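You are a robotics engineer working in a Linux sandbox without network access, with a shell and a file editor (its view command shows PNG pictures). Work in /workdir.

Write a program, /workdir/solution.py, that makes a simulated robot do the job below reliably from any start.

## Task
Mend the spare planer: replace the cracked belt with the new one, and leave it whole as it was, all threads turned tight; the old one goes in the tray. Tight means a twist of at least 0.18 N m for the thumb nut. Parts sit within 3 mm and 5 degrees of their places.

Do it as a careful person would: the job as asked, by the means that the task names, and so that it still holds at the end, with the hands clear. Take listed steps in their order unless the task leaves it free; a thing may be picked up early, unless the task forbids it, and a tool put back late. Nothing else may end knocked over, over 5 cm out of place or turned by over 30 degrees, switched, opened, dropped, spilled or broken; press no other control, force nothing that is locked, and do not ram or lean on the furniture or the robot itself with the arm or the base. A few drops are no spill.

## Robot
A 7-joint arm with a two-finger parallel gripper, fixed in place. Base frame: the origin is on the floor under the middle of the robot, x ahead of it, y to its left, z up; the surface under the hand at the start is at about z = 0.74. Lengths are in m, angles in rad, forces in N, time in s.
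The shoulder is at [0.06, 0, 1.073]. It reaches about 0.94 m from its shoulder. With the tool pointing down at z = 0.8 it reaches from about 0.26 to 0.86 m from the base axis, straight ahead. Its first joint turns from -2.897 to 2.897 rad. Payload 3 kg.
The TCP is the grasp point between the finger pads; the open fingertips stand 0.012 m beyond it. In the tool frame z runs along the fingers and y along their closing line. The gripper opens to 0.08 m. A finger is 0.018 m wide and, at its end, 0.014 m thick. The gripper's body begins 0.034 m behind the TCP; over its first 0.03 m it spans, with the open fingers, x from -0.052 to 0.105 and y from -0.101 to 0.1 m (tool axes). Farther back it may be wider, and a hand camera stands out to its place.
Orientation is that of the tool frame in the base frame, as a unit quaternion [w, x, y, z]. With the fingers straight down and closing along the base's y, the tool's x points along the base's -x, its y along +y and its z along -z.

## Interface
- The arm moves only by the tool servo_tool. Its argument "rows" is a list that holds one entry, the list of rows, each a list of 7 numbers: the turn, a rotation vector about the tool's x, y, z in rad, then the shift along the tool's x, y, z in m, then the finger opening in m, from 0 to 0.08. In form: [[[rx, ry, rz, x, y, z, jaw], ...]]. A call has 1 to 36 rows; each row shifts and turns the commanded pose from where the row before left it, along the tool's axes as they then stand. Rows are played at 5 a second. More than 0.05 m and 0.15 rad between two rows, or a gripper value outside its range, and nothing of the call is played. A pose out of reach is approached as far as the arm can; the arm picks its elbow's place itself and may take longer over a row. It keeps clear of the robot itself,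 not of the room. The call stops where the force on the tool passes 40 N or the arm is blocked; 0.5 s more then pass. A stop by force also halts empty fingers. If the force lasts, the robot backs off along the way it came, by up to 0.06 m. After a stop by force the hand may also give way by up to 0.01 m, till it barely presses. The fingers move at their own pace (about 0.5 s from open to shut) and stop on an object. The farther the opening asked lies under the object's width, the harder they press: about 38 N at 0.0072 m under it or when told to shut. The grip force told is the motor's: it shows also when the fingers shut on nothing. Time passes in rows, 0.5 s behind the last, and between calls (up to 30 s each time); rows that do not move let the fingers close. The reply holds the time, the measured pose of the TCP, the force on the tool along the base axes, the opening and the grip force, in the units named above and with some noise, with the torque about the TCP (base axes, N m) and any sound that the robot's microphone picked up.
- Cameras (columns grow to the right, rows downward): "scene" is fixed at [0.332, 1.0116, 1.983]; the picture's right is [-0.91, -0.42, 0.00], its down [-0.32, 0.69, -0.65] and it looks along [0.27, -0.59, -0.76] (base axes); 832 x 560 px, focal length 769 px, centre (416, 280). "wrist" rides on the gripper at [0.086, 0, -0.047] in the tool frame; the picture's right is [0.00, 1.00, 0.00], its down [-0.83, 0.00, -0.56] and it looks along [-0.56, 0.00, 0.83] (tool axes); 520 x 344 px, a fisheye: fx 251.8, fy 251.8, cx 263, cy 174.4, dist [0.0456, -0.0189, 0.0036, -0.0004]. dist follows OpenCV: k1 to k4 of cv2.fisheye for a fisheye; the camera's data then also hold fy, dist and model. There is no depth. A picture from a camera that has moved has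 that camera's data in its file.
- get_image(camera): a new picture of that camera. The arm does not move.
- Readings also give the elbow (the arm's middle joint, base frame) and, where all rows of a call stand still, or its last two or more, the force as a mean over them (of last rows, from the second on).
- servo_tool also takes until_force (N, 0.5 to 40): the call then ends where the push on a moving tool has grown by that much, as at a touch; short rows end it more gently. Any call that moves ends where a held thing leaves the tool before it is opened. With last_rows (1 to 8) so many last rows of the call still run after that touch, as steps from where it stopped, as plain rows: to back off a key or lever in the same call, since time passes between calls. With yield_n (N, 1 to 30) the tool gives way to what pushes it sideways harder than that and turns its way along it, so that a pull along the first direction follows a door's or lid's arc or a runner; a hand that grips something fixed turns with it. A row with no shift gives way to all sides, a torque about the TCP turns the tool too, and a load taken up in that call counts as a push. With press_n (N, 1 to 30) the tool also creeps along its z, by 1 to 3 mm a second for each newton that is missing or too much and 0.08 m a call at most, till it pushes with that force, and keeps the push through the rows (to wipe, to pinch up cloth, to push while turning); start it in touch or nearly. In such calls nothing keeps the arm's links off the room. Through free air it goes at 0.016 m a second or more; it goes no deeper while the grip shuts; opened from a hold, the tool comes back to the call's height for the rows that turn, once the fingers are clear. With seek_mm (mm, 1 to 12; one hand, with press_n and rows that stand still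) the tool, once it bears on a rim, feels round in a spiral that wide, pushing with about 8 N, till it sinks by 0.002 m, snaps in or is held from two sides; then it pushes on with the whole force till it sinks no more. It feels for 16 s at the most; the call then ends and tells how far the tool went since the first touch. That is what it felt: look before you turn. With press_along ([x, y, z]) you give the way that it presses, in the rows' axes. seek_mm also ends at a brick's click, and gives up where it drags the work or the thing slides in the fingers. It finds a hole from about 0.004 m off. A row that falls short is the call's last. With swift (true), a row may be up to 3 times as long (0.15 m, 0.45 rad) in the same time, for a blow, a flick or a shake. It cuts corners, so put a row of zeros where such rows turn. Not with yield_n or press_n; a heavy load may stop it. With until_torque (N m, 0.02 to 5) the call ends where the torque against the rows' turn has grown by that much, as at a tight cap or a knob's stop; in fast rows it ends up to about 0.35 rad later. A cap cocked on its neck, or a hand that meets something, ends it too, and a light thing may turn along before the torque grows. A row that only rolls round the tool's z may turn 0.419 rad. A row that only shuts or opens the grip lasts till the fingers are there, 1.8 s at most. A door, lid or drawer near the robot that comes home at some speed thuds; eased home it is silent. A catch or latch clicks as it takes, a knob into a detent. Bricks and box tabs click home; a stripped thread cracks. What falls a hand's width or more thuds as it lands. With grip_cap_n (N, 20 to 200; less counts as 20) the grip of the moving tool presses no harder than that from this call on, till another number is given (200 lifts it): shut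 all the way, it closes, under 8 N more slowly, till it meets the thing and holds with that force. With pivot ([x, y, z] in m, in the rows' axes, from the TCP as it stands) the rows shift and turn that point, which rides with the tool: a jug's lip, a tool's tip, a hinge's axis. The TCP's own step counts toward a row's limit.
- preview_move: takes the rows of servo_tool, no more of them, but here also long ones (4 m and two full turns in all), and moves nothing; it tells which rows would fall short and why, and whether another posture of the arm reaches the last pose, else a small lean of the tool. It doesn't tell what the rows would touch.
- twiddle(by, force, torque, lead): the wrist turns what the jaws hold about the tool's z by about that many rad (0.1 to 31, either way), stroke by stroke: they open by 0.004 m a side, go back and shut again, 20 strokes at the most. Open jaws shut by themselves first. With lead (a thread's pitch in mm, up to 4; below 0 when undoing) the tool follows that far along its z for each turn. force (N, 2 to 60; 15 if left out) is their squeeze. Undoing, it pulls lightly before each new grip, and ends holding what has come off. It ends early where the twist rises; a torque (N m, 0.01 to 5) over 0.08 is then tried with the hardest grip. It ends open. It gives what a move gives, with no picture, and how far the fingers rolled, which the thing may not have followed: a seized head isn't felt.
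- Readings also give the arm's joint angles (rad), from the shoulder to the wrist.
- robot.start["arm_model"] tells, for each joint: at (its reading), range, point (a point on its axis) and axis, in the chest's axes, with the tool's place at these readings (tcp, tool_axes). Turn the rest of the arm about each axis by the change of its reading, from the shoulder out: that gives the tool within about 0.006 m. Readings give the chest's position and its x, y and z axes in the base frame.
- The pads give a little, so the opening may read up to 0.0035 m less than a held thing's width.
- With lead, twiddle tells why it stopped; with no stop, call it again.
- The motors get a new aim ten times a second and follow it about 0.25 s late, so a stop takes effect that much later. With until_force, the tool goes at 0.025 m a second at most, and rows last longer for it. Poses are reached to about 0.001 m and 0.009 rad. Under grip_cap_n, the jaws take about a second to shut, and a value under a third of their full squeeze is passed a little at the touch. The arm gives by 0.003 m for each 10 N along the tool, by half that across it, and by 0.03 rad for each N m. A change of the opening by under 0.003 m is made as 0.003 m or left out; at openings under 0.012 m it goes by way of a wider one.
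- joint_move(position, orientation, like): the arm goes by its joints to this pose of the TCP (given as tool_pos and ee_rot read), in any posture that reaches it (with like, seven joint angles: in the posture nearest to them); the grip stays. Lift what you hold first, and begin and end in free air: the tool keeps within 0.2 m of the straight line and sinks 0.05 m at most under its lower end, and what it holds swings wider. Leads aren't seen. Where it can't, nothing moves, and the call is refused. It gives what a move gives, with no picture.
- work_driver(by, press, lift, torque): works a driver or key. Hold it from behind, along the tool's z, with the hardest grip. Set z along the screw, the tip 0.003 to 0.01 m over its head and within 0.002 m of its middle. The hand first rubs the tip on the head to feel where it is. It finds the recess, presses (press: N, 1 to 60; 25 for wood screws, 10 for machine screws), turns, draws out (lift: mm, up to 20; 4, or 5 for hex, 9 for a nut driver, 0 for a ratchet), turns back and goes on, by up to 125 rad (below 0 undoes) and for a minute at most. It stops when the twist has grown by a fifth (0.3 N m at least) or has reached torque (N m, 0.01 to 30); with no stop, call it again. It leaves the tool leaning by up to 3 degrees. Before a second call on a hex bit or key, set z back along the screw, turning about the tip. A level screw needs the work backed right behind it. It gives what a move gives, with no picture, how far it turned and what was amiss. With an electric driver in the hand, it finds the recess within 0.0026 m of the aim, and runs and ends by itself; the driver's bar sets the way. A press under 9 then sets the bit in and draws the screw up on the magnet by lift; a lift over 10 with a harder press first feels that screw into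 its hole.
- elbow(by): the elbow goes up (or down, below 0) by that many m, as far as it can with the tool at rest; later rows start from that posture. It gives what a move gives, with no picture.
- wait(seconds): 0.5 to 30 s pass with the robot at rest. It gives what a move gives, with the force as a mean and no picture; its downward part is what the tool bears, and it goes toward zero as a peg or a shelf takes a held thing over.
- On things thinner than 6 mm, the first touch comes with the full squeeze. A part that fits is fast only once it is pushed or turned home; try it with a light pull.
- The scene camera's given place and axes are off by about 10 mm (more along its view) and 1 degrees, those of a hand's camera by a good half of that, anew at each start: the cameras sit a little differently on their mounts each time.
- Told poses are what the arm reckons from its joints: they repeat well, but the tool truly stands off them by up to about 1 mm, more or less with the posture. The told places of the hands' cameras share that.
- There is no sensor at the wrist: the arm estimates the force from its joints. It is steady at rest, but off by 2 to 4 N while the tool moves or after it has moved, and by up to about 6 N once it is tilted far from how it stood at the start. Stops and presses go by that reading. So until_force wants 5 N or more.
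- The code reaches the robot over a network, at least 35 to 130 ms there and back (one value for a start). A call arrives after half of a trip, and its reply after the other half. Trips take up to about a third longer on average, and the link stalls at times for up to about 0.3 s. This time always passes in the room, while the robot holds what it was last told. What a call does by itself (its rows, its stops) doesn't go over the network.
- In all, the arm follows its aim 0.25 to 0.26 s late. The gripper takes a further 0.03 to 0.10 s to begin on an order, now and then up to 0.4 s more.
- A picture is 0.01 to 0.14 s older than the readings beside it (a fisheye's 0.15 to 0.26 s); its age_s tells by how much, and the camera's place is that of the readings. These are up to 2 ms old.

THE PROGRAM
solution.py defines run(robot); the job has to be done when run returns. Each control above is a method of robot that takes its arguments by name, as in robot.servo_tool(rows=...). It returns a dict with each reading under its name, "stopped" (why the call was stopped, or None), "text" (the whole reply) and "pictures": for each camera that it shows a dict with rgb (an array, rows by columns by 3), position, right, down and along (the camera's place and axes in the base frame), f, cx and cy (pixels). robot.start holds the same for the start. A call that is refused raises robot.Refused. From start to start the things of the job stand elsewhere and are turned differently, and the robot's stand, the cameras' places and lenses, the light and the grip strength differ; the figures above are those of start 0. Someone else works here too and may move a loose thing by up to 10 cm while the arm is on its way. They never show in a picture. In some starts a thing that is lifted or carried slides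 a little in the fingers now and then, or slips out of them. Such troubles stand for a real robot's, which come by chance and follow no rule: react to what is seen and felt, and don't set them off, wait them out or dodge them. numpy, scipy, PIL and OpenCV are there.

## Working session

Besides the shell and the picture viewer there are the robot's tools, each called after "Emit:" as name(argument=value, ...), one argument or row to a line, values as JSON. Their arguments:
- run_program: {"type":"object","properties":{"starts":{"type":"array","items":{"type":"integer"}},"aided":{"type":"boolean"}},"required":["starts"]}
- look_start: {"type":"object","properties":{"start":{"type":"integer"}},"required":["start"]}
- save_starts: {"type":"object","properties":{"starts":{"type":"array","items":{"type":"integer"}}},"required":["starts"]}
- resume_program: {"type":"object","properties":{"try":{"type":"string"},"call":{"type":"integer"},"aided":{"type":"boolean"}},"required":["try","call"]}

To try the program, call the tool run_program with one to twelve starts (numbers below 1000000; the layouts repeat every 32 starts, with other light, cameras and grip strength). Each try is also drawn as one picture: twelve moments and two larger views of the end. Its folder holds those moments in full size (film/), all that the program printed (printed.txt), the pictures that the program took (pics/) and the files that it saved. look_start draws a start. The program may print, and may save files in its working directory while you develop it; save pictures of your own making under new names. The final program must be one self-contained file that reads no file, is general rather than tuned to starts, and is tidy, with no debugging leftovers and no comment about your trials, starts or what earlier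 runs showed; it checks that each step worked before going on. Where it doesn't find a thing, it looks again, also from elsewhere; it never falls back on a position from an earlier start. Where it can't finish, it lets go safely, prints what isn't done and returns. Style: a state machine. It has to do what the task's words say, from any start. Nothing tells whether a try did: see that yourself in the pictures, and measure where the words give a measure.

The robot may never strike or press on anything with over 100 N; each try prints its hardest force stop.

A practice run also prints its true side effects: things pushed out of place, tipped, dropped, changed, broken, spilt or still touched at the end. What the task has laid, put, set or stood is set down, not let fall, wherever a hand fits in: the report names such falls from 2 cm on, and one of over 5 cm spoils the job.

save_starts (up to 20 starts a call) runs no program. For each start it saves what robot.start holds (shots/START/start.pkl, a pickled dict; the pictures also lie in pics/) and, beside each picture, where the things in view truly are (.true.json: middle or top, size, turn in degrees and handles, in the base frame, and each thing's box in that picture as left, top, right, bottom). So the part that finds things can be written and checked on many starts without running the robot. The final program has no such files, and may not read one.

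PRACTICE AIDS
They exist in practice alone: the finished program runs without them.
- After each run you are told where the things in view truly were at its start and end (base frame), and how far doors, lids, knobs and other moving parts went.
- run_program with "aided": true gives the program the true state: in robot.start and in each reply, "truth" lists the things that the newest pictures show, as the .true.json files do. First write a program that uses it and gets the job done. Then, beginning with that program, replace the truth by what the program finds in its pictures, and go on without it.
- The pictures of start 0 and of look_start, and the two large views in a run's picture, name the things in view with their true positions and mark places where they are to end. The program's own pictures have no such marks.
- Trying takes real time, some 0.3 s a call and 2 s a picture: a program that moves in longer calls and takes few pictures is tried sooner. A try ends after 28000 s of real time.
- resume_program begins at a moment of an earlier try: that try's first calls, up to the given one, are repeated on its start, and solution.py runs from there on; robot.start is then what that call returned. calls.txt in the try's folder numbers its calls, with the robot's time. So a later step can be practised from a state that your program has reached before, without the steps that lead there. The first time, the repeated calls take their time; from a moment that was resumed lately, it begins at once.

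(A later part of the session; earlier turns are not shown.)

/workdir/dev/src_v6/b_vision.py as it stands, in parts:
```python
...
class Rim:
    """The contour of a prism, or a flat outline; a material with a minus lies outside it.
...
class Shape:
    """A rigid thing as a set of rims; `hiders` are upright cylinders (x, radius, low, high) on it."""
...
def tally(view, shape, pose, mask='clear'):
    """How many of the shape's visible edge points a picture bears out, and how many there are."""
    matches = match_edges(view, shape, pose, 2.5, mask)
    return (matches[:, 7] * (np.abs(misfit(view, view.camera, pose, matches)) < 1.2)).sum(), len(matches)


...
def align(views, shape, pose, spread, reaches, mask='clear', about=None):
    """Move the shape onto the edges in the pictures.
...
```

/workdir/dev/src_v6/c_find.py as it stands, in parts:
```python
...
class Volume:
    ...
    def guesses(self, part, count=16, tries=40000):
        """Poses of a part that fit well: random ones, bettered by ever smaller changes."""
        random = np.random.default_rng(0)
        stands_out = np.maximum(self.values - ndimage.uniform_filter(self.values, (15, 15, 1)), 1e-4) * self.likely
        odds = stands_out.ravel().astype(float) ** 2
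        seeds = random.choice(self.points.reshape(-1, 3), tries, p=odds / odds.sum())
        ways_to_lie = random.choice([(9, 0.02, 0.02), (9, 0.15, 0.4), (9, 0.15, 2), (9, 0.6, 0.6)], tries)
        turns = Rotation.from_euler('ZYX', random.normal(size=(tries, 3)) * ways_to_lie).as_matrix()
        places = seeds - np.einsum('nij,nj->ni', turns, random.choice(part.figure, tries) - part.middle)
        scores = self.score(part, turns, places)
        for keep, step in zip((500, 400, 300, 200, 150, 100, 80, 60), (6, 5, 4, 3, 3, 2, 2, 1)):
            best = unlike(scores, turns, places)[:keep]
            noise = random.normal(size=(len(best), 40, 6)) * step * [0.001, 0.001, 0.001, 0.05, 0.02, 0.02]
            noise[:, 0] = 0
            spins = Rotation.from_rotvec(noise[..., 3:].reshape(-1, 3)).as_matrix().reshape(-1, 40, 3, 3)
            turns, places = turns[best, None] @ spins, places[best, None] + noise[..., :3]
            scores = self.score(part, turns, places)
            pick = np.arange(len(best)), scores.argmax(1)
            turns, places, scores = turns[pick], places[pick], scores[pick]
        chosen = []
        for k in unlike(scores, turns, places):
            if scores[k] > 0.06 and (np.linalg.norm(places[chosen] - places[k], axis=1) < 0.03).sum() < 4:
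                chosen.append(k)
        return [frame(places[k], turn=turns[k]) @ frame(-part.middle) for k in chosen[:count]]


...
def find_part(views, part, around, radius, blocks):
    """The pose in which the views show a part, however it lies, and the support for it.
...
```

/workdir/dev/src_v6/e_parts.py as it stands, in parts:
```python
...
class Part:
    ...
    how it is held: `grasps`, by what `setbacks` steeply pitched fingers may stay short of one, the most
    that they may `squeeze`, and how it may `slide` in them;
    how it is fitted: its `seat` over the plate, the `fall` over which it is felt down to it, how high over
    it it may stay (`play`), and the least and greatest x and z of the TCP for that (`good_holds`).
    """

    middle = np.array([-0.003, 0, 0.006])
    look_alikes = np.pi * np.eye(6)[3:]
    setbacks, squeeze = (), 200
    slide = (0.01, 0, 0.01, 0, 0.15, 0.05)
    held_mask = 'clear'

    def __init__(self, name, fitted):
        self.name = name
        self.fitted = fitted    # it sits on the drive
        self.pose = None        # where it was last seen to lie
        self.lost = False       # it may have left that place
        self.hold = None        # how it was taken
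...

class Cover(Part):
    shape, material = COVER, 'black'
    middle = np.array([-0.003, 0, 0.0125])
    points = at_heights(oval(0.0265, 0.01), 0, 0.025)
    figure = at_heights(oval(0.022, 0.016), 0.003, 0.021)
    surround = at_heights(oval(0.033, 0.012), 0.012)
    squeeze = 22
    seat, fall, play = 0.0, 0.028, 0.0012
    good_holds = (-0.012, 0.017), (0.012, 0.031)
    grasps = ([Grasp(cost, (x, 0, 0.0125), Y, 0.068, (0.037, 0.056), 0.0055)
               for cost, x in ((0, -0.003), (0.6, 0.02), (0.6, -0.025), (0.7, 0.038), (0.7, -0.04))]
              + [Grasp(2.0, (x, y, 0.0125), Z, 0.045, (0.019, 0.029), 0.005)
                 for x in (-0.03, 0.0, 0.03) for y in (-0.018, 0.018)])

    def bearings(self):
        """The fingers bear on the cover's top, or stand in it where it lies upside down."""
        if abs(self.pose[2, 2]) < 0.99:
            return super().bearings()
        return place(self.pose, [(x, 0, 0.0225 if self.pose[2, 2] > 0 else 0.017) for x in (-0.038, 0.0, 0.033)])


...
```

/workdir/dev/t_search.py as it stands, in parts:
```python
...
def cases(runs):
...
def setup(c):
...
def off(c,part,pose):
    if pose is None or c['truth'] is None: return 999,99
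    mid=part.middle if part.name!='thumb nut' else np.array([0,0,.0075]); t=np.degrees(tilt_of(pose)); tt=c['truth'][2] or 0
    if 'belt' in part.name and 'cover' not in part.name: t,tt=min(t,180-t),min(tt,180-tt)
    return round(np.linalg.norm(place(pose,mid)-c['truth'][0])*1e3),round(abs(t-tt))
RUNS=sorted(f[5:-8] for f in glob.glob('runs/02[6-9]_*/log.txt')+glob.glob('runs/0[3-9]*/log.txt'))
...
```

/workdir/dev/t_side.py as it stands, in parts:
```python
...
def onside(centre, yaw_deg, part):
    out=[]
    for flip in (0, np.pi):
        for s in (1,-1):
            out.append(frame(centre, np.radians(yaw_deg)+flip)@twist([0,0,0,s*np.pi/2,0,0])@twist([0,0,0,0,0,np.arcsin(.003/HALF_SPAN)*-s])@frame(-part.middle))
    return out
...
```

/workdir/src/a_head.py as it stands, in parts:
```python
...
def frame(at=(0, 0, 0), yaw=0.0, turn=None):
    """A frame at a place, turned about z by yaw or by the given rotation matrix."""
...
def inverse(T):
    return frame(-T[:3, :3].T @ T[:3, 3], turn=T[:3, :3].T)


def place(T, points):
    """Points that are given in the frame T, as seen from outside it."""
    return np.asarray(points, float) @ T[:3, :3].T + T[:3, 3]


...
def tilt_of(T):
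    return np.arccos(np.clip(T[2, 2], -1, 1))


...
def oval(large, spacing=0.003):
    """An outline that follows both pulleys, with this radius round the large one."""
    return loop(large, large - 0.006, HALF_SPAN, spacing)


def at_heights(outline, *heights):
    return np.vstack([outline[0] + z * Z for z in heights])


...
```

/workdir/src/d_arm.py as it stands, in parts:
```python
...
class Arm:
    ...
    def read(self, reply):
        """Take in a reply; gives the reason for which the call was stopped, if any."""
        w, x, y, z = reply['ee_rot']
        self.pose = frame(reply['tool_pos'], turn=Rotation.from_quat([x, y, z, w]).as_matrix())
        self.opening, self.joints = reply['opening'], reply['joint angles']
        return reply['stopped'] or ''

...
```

View /workdir/v/st.png

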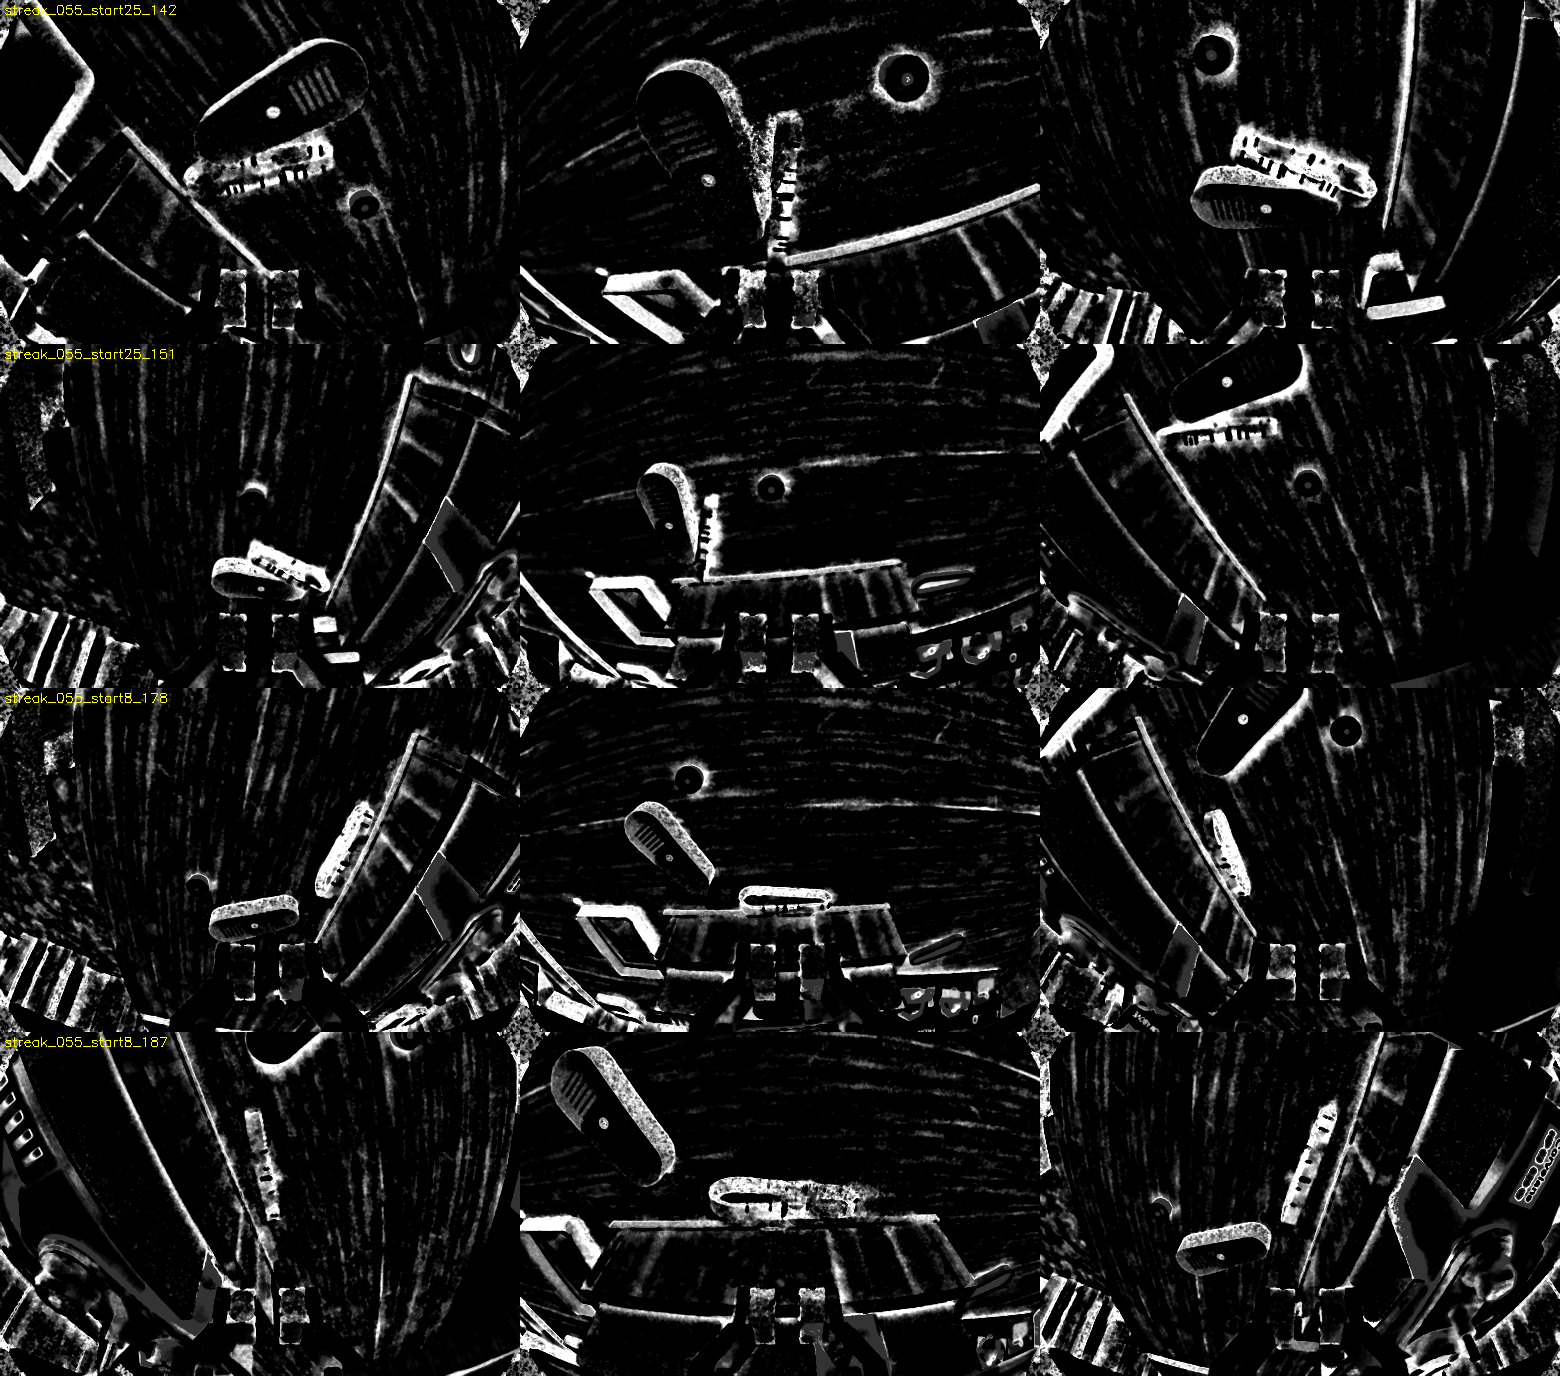

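```bash
cd /workdir && grep -h "^> locate ('\(cracked\|new\) belt" runs/0[2-5]*/log.txt | sed -E "s/.*\('([a-z]+) belt'.*TRUTH off \[.*\] tilt ([0-9]+).*/\1 \2/" | grep -v locate | awk '{t=$2; if (t>90) t=180-t; b=(t<5)?"flat":(t<60)?"lean":"stand"; c[$1" "b]++} END{for(k in c) print k,c[k]}'; grep -l "^> locate ('\(cracked\|new\) belt.*tilt \([6-9][0-9]\|1[01][0-9]\) in" runs/0[2-5]*/log.txt; cat > dev/t_side2.py <<'E'
exec(open("dev/t_side.py").read().split("\nif __name__")[0])
SH={'rim rubber':Shape(Rim(oval(0.0206),0,0.012,'rubber')),'rim dark':Shape(Rim(oval(0.0206),0,0.012,'dark')),'rim none':Shape(Rim(oval(0.0206),0,0.012)),'rim streak':Shape(Rim(oval(0.0206),0,0.012,'streak'))}
for run,ns,at,centre,yaw in (('055_start25',[151,154,157,142,145,148],(-92,-45),[0.559,-0.167,0.758],-23),('055_start8',[178,181,184,187,190,193],(-90,0),[0.602,-0.018,0.758],-97)):
    st=sorted(glob.glob(f'runs/{run}/state_*pull_old*'))[1]
    c=dict(run=run,name='cracked belt',ns=ns,at=at,state=(int(st.split('state_')[1][:4]),'pull_old_belt'))
    b,part,fx,pt,vs=setup(c)
    for name,sh in SH.items():
      for g in onside(centre,yaw,part)[::2]:
        mid=g@frame(part.middle)
        p=align(vs,sh,g,(0.01,)*3+(0.2,)*3,(7,5,3,2),about=mid)
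        t=[tally(v,sh,p) for v in vs]
        print(run,name,(place(p,part.middle)*1e3).round(),round(np.degrees(tilt_of(p))),[round(h/n,2) for h,n in t],[n for h,n in t], 'low', round(place(p,part.points)[:,2].min(),4))
E
python3 dev/t_side2.py
```

```text
cracked flat 11
cracked lean 7
new flat 179
new stand 2
runs/027_start0/log.txt
runs/033_start52/log.txt
055_start25 rim rubber [ 557. -166.  757.] 91 [0.66, 0.37, 0.37, 0.23, 0.24, 0.48] [92, 92, 92, 92, 83, 92] low 0.7391
055_start25 rim rubber [ 558. -166.  758.] 89 [0.58, 0.44, 0.38, 0.42, 0.26, 0.64] [92, 92, 92, 92, 75, 92] low 0.7398
055_start25 rim dark [ 557. -166.  757.] 91 [0.58, 0.28, 0.25, 0.14, 0.14, 0.3] [92, 92, 92, 92, 83, 92] low 0.7392
055_start25 rim dark [ 558. -166.  758.] 89 [0.5, 0.28, 0.28, 0.22, 0.14, 0.45] [92, 92, 92, 92, 75, 92] low 0.7399
055_start25 rim none [ 558. -166.  757.] 90 [0.74, 0.71, 0.6, 0.52, 0.79, 0.49] [92, 92, 92, 92, 83, 92] low 0.739
055_start25 rim none [ 558. -166.  758.] 90 [0.79, 0.71, 0.76, 0.72, 0.85, 0.81] [92, 92, 92, 92, 75, 92] low 0.7401
055_start25 rim streak [ 557. -166.  757.] 91 [0.67, 0.28, 0.43, 0.27, 0.33, 0.34] [92, 92, 92, 92, 84, 92] low 0.7389
055_start25 rim streak [ 558. -166.  758.] 90 [0.56, 0.36, 0.47, 0.5, 0.32, 0.57] [92, 92, 92, 92, 75, 92] low 0.7397
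055_start8 rim rubber [602. -17. 758.] 90 [0.55, 0.68, 0.49, 0.58, 0.5, 0.68] [92, 92, 92, 92, 92, 92] low 0.7397
055_start8 rim rubber [602. -17. 758.] 90 [0.68, 0.73, 0.68, 0.67, 0.82, 0.9] [92, 92, 92, 92, 92, 92] low 0.7398
055_start8 rim dark [602. -17. 758.] 91 [0.55, 0.59, 0.46, 0.28, 0.43, 0.59] [92, 92, 92, 92, 92, 92] low 0.7395
055_start8 rim dark [603. -17. 758.] 90 [0.61, 0.6, 0.58, 0.37, 0.63, 0.7] [92, 92, 92, 92, 92, 92] low 0.7397
055_start8 rim none [602. -17. 757.] 92 [0.77, 0.81, 0.66, 0.57, 0.64, 0.74] [92, 92, 92, 92, 92, 92] low 0.7393
055_start8 rim none [602. -17. 758.] 90 [0.74, 0.81, 0.73, 0.8, 0.92, 0.97] [92, 92, 92, 92, 92, 92] low 0.7398
055_start8 rim streak [603. -17. 758.] 89 [0.55, 0.6, 0.52, 0.6, 0.49, 0.7] [92, 92, 92, 92, 92, 92] low 0.7398
055_start8 rim streak [602. -17. 758.] 90 [0.69, 0.67, 0.71, 0.75, 0.81, 0.96] [92, 92, 92, 92, 92, 92] low 0.7398
```

```bash
cd /workdir && cp -r src dev/src_v7 && python3 - <<'E'
p='src/c_find.py'; s=open(p).read()
s=s.replace("random.normal(size=(tries, 3)) * ways_to_lie).as_matrix()","random.normal(size=(tries, 3)) * ways_to_lie + part.roll * Z).as_matrix()")
open(p,'w').write(s)
p='src/e_parts.py'; s=open(p).read()
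s=s.replace("    setbacks, squeeze = (), 200\n","    roll = 0.0\n    setbacks, squeeze = (), 200\n")
s=s.replace('''class Cover(Part):''','''class StandingBelt(Belt):
    """The look of a dark belt that stands on its wall: its inside is dark too, so only its outline shows."""

    surround = np.vstack([at_heights(oval(0.028, 0.016), 0.006), at_heights(oval(0.019, 0.016), -0.012, 0.024)])
    roll = np.pi / 2


class Cover(Part):''')
open(p,'w').write(s)
E
cat > dev/t_side3.py <<'E'
exec(open("dev/t_side.py").read().split("\nif __name__")[0])
G=StandingBelt('x',False,Shape(Rim(oval(0.0206),0,0.012)),'streak')
T={'055_start25':([0.559,-0.167,0.758],-23,90),'055_start8':([0.602,-0.018,0.758],-97,90)}
k=int(sys.argv[1])
for i,c in enumerate([c for c in cases(RUNS) if c['name']=='cracked belt' and c['state'][1]!='survey']):
    if i%2!=k: continue
    if c['run'] in T: t=T[c['run']]; c['truth']=(np.array(t[0]),t[1],t[2])
    try: b,part,fx,pt,vs=setup(c)
    except Exception as e: continue
    t0=time.time()
    pos=c['truth'] is not None and np.linalg.norm(c['truth'][0][:2]-pt[:2])<.17
    pose,bk=find_part(vs[:3],G,pt,.18,fx); s=f"{i} {c['run'][1:]} {c['ns'][0]} {'+' if pos else '-'} far {off(c,part,pose)} {bk:.2f} tilt {0 if pose is None else round(np.degrees(tilt_of(pose)))}"
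    if len(vs)>3 and pose is not None:
        pose,bk=find_part(vs,G,place(pose,part.middle),.08,fx); s+=f" near {off(c,part,pose)} {bk:.2f}"
    print(s,f"was {c['was']}",c['truth'][2] if pos else '',(place(inverse(b.cradle),place(pose,part.middle))*1e3).round() if pose is not None else '',f"{time.time()-t0:.0f}s",flush=True)
E
export OMP_NUM_THREADS=1; (timeout 550 python3 dev/t_side3.py 0 > /tmp/s0.txt 2>&1 & timeout 550 python3 dev/t_side3.py 1 > /tmp/s1.txt 2>&1; wait); sort -n /tmp/s0.txt /tmp/s1.txt
```

```text
0 26_start7 136 + far (2, 5) 0.95 tilt 5 near (1, 3) 0.95 was 0.95 0 [  30. -271.   10.] 4s
1 27_start0 163 + far (4, 10) 0.84 tilt 10 near (1, 1) 0.92 was 0.63 0 [  2.  -3. 167.] 4s
2 27_start0 181 + far (4, 18) 0.81 tilt 162 near (3, 13) 0.82 was 0.57 0 [  2.  -2. 165.] 4s
3 27_start0 199 - far (179, 2) 0.62 tilt 178 near (178, 6) 0.60 was 0.39  [-76.  -1.   7.] 4s
4 27_start0 217 - far (237, 40) 0.33 tilt 40 near (999, 99) 0.00 was 0.35   3s
5 27_start0 235 - far (261, 57) 0.50 tilt 123 near (371, 52) 0.47 was 0.35  [ 100. -337.   36.] 4s
6 27_start0 253 - far (328, 39) 0.81 tilt 39 near (252, 73) 0.43 was 0.32  [  58. -216.   45.] 4s
7 27_start0 271 - far (210, 80) 0.39 tilt 100 was 0.0  [  3. 157.  32.] 2s
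8 27_start0 280 - far (337, 55) 0.91 tilt 55 near (999, 99) 0.00 was 0.45   3s
9 27_start0 298 - far (353, 51) 0.42 tilt 51 near (999, 99) 0.00 was 0.27   2s
10 27_start0 317 - far (673, 31) 0.72 tilt 149 near (999, 99) 0.00 was 0.36   3s
11 27_start0 336 - far (547, 38) 0.22 tilt 142 was 0.0  [-224.  470.   11.] 1s
12 27_start3 201 + far (3, 8) 0.75 tilt 159 near (1, 1) 0.88 was 0.85 13 [ -14. -106.  170.] 4s
13 27_start4 136 - far (999, 99) 0.95 tilt 125 near (999, 99) 0.72 was 0.8  [  -4. -255.    9.] 4s
14 27_start5 244 + far (2, 1) 0.88 tilt 29 near (999, 99) 0.00 was 0.15 30  3s
15 27_start5 262 + far (220, 11) 0.81 tilt 41 near (231, 27) 0.88 was 0.32 30 [ 104. -291.   24.] 4s
16 27_start5 280 + far (1, 1) 0.93 tilt 29 near (36, 53) 0.42 was 0.28 30 [  15. -158.  135.] 4s
17 27_start5 298 - far (257, 20) 0.67 tilt 170 near (223, 13) 0.58 was 0.29  [  93. -291.   28.] 4s
18 27_start5 316 - far (223, 7) 0.90 tilt 143 near (213, 18) 0.55 was 0.26  [ -49. -281.   12.] 4s
19 27_start5 334 - far (205, 9) 0.66 tilt 141 near (212, 10) 0.21 was 0.46  [-165.  -91.   31.] 4s
20 27_start5 352 - far (371, 25) 0.66 tilt 125 near (404, 59) 0.36 was 0.42  [187. 220.  79.] 4s
21 27_start5 371 - far (535, 6) 0.58 tilt 36 near (999, 99) 0.00 was 0.23   3s
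22 27_start5 389 - far (492, 11) 0.44 tilt 139 near (491, 12) 0.63 was 0.09  [195. 299.  15.] 4s
23 27_start5 407 - far (395, 2) 0.38 tilt 32 near (999, 99) 0.00 was 0.39   2s
24 27_start5 425 - far (547, 38) 0.26 tilt 112 was 0.0  [ 67. 394.  15.] 2s
25 27_start6 132 + far (149, 33) 0.81 tilt 53 near (124, 37) 0.38 was 0.33 20 [  58. -276.   38.] 4s
26 27_start6 150 + far (160, 21) 0.83 tilt 41 was 0.0 20 [  97. -287.   32.] 2s
27 27_start6 159 - far (103, 36) 0.94 tilt 56 near (95, 42) 0.50 was 0.37  [ -59. -294.   25.] 4s
28 27_start6 177 - far (139, 15) 0.72 tilt 5 was 0.0  [  91. -252.   26.] 2s
29 27_start6 186 - far (265, 63) 0.51 tilt 83 near (279, 62) 0.37 was 0.38  [-67.  75.  19.] 4s
30 27_start6 204 - far (208, 2) 0.63 tilt 18 near (335, 66) 0.60 was 0.16  [-64. 131.  31.] 3s
31 27_start6 222 - far (111, 37) 0.76 tilt 57 near (100, 41) 0.53 was 0.35  [ -71. -295.   27.] 3s
32 27_start6 240 - far (399, 38) 0.70 tilt 122 was 0.0  [ -3. 194.  45.] 2s
33 27_start6 249 - far (409, 3) 0.51 tilt 157 was 0.0  [ -5. 205.  13.] 2s
34 27_start6 258 - far (406, 6) 0.63 tilt 14 was 0.0  [ 36. 197.  15.] 2s
35 27_start6 267 - far (999, 99) 0.00 tilt 0 was 0.0   1s
36 27_start6 618 - far (163, 27) 0.93 tilt 47 near (170, 36) 0.83 was 0.65  [ 107. -292.   22.] 3s
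37 27_start8 166 + far (165, 84) 0.69 tilt 96 near (2, 9) 0.89 was 0.68 0 [  1.  -3. 165.] 4s
38 27_start8 184 + far (3, 24) 0.77 tilt 24 near (1, 0) 0.89 was 0.7 0 [  1.  -3. 167.] 3s
39 27_start9 138 + far (2, 2) 0.93 tilt 25 near (2, 0) 0.92 was 0.86 23 [ -53. -283.   31.] 3s
40 28_start0 139 - far (999, 99) 0.36 tilt 119 near (999, 99) 0.71 was 0.96  [-174.  -66.   12.] 3s
41 28_start10 196 + far (6, 1) 0.79 tilt 21 near (5, 1) 0.78 was 0.94 20 [-152.  -91.   20.] 3s
42 28_start11 139 + far (1, 7) 0.76 tilt 145 near (1, 7) 0.78 was 0.4 138 [-76. -17.  17.] 3s
43 28_start11 157 + far (9, 39) 0.68 tilt 3 near (2, 6) 0.80 was 0.54 138 [-76. -17.  17.] 3s
44 28_start11 175 + far (45, 28) 0.69 tilt 110 near (2, 7) 0.77 was 0.32 138 [-76. -17.  17.] 3s
45 28_start11 193 - far (282, 6) 0.88 tilt 36 near (332, 13) 0.39 was 0.34  [  -2. -341.   31.] 3s
46 28_start11 211 - far (319, 1) 0.76 tilt 139 near (319, 2) 0.69 was 0.6  [  94. -287.   37.] 3s
47 28_start11 229 - far (330, 8) 0.68 tilt 146 near (303, 2) 0.35 was 0.35  [  73. -279.   56.] 3s
48 28_start11 247 - far (339, 35) 0.37 tilt 103 near (340, 10) 0.28 was 0.51  [-29. 318.   7.] 3s
49 28_start11 265 - far (417, 31) 0.36 tilt 107 was 0.0  [260. 225.  57.] 1s
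50 28_start11 274 - far (260, 7) 0.42 tilt 145 near (999, 99) 0.00 was 0.44   2s
51 28_start11 293 - far (338, 8) 0.42 tilt 146 near (195, 35) 0.38 was 0.37  [ -43. -210.   24.] 3s
52 28_start11 312 - far (999, 99) 0.00 tilt 0 was 0.57   1s
53 28_start11 343 - far (331, 1) 0.50 tilt 41 was 0.0  [ 111. -290.   17.] 1s
54 28_start11 741 - far (262, 30) 0.53 tilt 12 near (236, 33) 0.36 was 0.27  [  37. -224.   21.] 3s
55 28_start4 163 - far (999, 99) 0.72 tilt 2 near (999, 99) 0.59 was 1.0  [-77. -30.   9.] 3s
56 28_start4 190 - far (999, 99) 0.57 tilt 136 near (999, 99) 0.36 was 0.99  [-176.    1.   42.] 3s
57 28_start4 217 - far (999, 99) 0.43 tilt 116 near (999, 99) 0.58 was 0.99  [-163.   -8.   15.] 3s
58 28_start4 244 - far (999, 99) 0.64 tilt 53 near (999, 99) 0.41 was 1.0  [-176.  -20.   25.] 3s
59 28_start4 275 - far (999, 99) 0.45 tilt 32 near (999, 99) 0.54 was 0.99  [-78. -18.   7.] 3s
60 28_start4 302 - far (999, 99) 0.63 tilt 47 near (999, 99) 0.42 was 0.99  [-195.   13.   33.] 3s
61 28_start4 329 - far (999, 99) 0.57 tilt 44 near (999, 99) 0.63 was 1.0  [-173.   -3.   18.] 3s
62 28_start4 356 - far (999, 99) 0.54 tilt 49 near (999, 99) 0.38 was 0.99  [-199.   26.   30.] 3s
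63 28_start4 387 - far (999, 99) 0.52 tilt 178 near (999, 99) 0.65 was 1.0  [-175.    7.   17.] 3s
64 28_start4 414 - far (999, 99) 0.80 tilt 43 near (999, 99) 0.59 was 0.99  [-76.  -1.   5.] 3s
65 28_start4 441 - far (999, 99) 0.62 tilt 136 near (999, 99) 0.57 was 0.99  [-77.  16.  15.] 3s
66 28_start5 133 + far (59, 5) 0.54 tilt 13 near (2, 3) 0.76 was 0.91 162 [-223.  -81.   21.] 3s
67 28_start5 176 + far (2, 3) 1.00 tilt 3 near (2, 0) 0.98 was 0.98 180 [   7. -286.   10.] 3s
68 31_start14 139 + far (5, 12) 0.88 tilt 12 near (5, 10) 0.77 was 0.95 0 [-159. -131.   27.] 3s
69 31_start16 133 + far (7, 1) 0.82 tilt 158 near (17, 0) 0.69 was 0.97 23 [-161. -111.   28.] 3s
70 41_start13 131 + far (238, 89) 0.72 tilt 91 near (94, 78) 0.30 was 0.65 0 [ 52.  74. 155.] 3s
71 41_start14 139 + far (5, 11) 0.80 tilt 11 near (5, 11) 0.74 was 0.96 0 [-159. -132.   27.] 3s
72 41_start16 133 + far (5, 3) 0.73 tilt 26 near (5, 0) 0.74 was 0.99 23 [-167. -100.   25.] 3s
73 45_start18 157 - far (291, 26) 0.47 tilt 154 was 0.0  [-76.  28.  14.] 1s
74 45_start18 166 - far (307, 49) 0.58 tilt 49 was 0.0  [-73.  50.  19.] 2s
75 45_start18 175 - far (286, 86) 0.46 tilt 94 was 0.0  [-62. -18.  88.] 1s
76 45_start18 194 + far (379, 86) 0.38 tilt 94 was 0.0 180 [   2. -352.   32.] 1s
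77 45_start18 203 - far (434, 40) 0.78 tilt 40 was 0.0  [  97. -285.   34.] 1s
78 45_start18 212 - far (368, 58) 0.65 tilt 58 was 0.0  [  48. -214.   35.] 1s
79 45_start18 221 - far (999, 99) 0.00 tilt 0 was 0.25   1s
80 45_start18 240 - far (678, 17) 0.53 tilt 17 was 0.0  [242. 248.   6.] 1s
81 45_start18 249 - far (460, 66) 0.42 tilt 114 was 0.0  [ 33. 162.  31.] 1s
82 45_start18 259 - far (592, 24) 0.56 tilt 24 was 0.0  [ -34. -664.   28.] 1s
83 45_start18 269 - far (760, 9) 0.30 tilt 171 was 0.0  [ 85. 505.  79.] 1s
84 45_start26 139 + far (4, 13) 0.83 tilt 167 near (2, 11) 0.81 was 0.74 0 [  1.  -4. 165.] 3s
85 55_start21 134 + far (2, 8) 0.86 tilt 172 near (4, 6) 0.83 was 0.92 180 [-189. -148.   27.] 3s
86 55_start22 157 + far (180, 40) 0.79 tilt 40 near (999, 99) 0.00 was 0.99 0  2s
87 55_start25 142 + far (198, 45) 0.71 tilt 45 was 0.0 90 [ -63. -285.   18.] 1s
88 55_start25 151 + far (40, 89) 0.64 tilt 1 was 0.0 90 [-171.  -90.   19.] 1s
89 55_start25 160 - far (15, 4) 0.70 tilt 94 was 0.0  [-127.  -89.   28.] 1s
90 55_start25 169 - far (198, 54) 0.87 tilt 36 was 0.0  [ -83. -291.   33.] 1s
91 55_start25 178 - far (294, 47) 0.90 tilt 43 was 0.0  [  95. -286.   36.] 1s
92 55_start25 187 - far (212, 34) 0.76 tilt 56 was 0.0  [  45. -214.   35.] 1s
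93 55_start25 196 - far (339, 60) 0.47 tilt 30 was 0.0  [ 29. 197.  38.] 1s
94 55_start25 205 - far (338, 3) 0.38 tilt 93 was 0.0  [162.  66.  29.] 1s
95 55_start25 214 - far (358, 50) 0.47 tilt 40 was 0.0  [108. 165.  19.] 1s
96 55_start25 224 - far (570, 67) 0.67 tilt 23 was 0.0  [ -33. -661.   27.] 1s
97 55_start25 234 - far (362, 19) 0.28 tilt 109 was 0.0  [ -0. 237.  18.] 1s
98 55_start7 193 - far (999, 99) 0.87 tilt 7 near (999, 99) 0.90 was 0.76  [  1.  -3. 167.] 3s
99 55_start8 160 + far (2, 1) 0.82 tilt 89 was 0.0 90 [-90.   0.  16.] 1s
100 55_start8 169 + far (49, 12) 0.72 tilt 78 was 0.0 90 [-76.   7.  64.] 1s
101 55_start8 178 + far (10, 74) 0.85 tilt 164 near (1, 0) 0.87 was 0.36 90 [-91.  -0.  18.] 3s
102 55_start8 196 - far (288, 53) 0.89 tilt 37 was 0.0  [ -83. -288.   34.] 1s
103 55_start8 207 - far (340, 49) 0.70 tilt 41 was 0.0  [  94. -285.   35.] 1s
104 55_start8 217 - far (263, 40) 0.47 tilt 130 was 0.0  [172.  17.  21.] 1s
105 55_start8 226 - far (257, 31) 0.79 tilt 59 was 0.0  [  51. -214.   34.] 1s
106 55_start8 235 - far (384, 45) 0.60 tilt 135 near (325, 75) 0.63 was 0.26  [ 76. 278.  10.] 3s
107 55_start8 253 - far (444, 51) 0.25 tilt 39 was 0.0  [-225.  423.    9.] 1s
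108 55_start8 263 - far (673, 37) 0.58 tilt 53 was 0.0  [  -0. -668.   22.] 1s
109 55_start8 274 - far (519, 85) 0.26 tilt 5 was 0.0  [-223.  501.    6.] 1s
```

```bash
cd /workdir && cat build.sh && wc -l src/*.py && diff -ru dev/src_v7 src | head -100; ls runs | tail -30
```

```text
#!/bin/bash
# build.sh [dev]
cd /workdir; if [ "$1" = dev ]; then cat src/*.py dev/z_debug.py > solution.py; else cat src/*.py > solution.py; fi; python3 -c "import ast;ast.parse(open('solution.py').read())" && wc -l solution.py
  160 src/a_head.py
  366 src/b_vision.py
  212 src/c_find.py
  334 src/d_arm.py
  280 src/e_parts.py
  730 src/f_job.py
 2082 total
diff -ru dev/src_v7/c_find.py src/c_find.py
--- dev/src_v7/c_find.py	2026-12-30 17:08:19.110496490 +0000
+++ src/c_find.py	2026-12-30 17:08:19.129758214 +0000
@@ -147,7 +147,7 @@
         odds = stands_out.ravel().astype(float) ** 2
         seeds = random.choice(self.points.reshape(-1, 3), tries, p=odds / odds.sum())
         ways_to_lie = random.choice([(9, 0.02, 0.02), (9, 0.15, 0.4), (9, 0.15, 2), (9, 0.6, 0.6)], tries)
-        turns = Rotation.from_euler('ZYX', random.normal(size=(tries, 3)) * ways_to_lie).as_matrix()
+        turns = Rotation.from_euler('ZYX', random.normal(size=(tries, 3)) * ways_to_lie + part.roll * Z).as_matrix()
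         places = seeds - np.einsum('nij,nj->ni', turns, random.choice(part.figure, tries) - part.middle)
         scores = self.score(part, turns, places)
         for keep, step in zip((500, 400, 300, 200, 150, 100, 80, 60), (6, 5, 4, 3, 3, 2, 2, 1)):
diff -ru dev/src_v7/e_parts.py src/e_parts.py
--- dev/src_v7/e_parts.py	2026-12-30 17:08:19.110462410 +0000
+++ src/e_parts.py	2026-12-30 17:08:19.131512765 +0000
@@ -52,6 +52,7 @@
 
     middle = np.array([-0.003, 0, 0.006])
     look_alikes = np.pi * np.eye(6)[3:]
+    roll = 0.0
     setbacks, squeeze = (), 200
     slide = (0.01, 0, 0.01, 0, 0.15, 0.05)
     held_mask = 'clear'
@@ -216,6 +217,13 @@
         return hooks
 
 
+class StandingBelt(Belt):
+    """The look of a dark belt that stands on its wall: its inside is dark too, so only its outline shows."""
+
+    surround = np.vstack([at_heights(oval(0.028, 0.016), 0.006), at_heights(oval(0.019, 0.016), -0.012, 0.024)])
+    roll = np.pi / 2
+
+
 class Cover(Part):
     shape, material = COVER, 'black'
     middle = np.array([-0.003, 0, 0.0125])
042_start82
043_start82
044_start82
045_start18
045_start19
045_start20
045_start22
045_start23
045_start24
045_start25
045_start26
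045_start28
045_start9
046_start22
047_start22
048_start22
049_start22
050_start22
051_start22
052_start25
053_start22
054_start25
055_start1
055_start21
055_start22
055_start25
055_start27
055_start3
055_start7
055_start8
```

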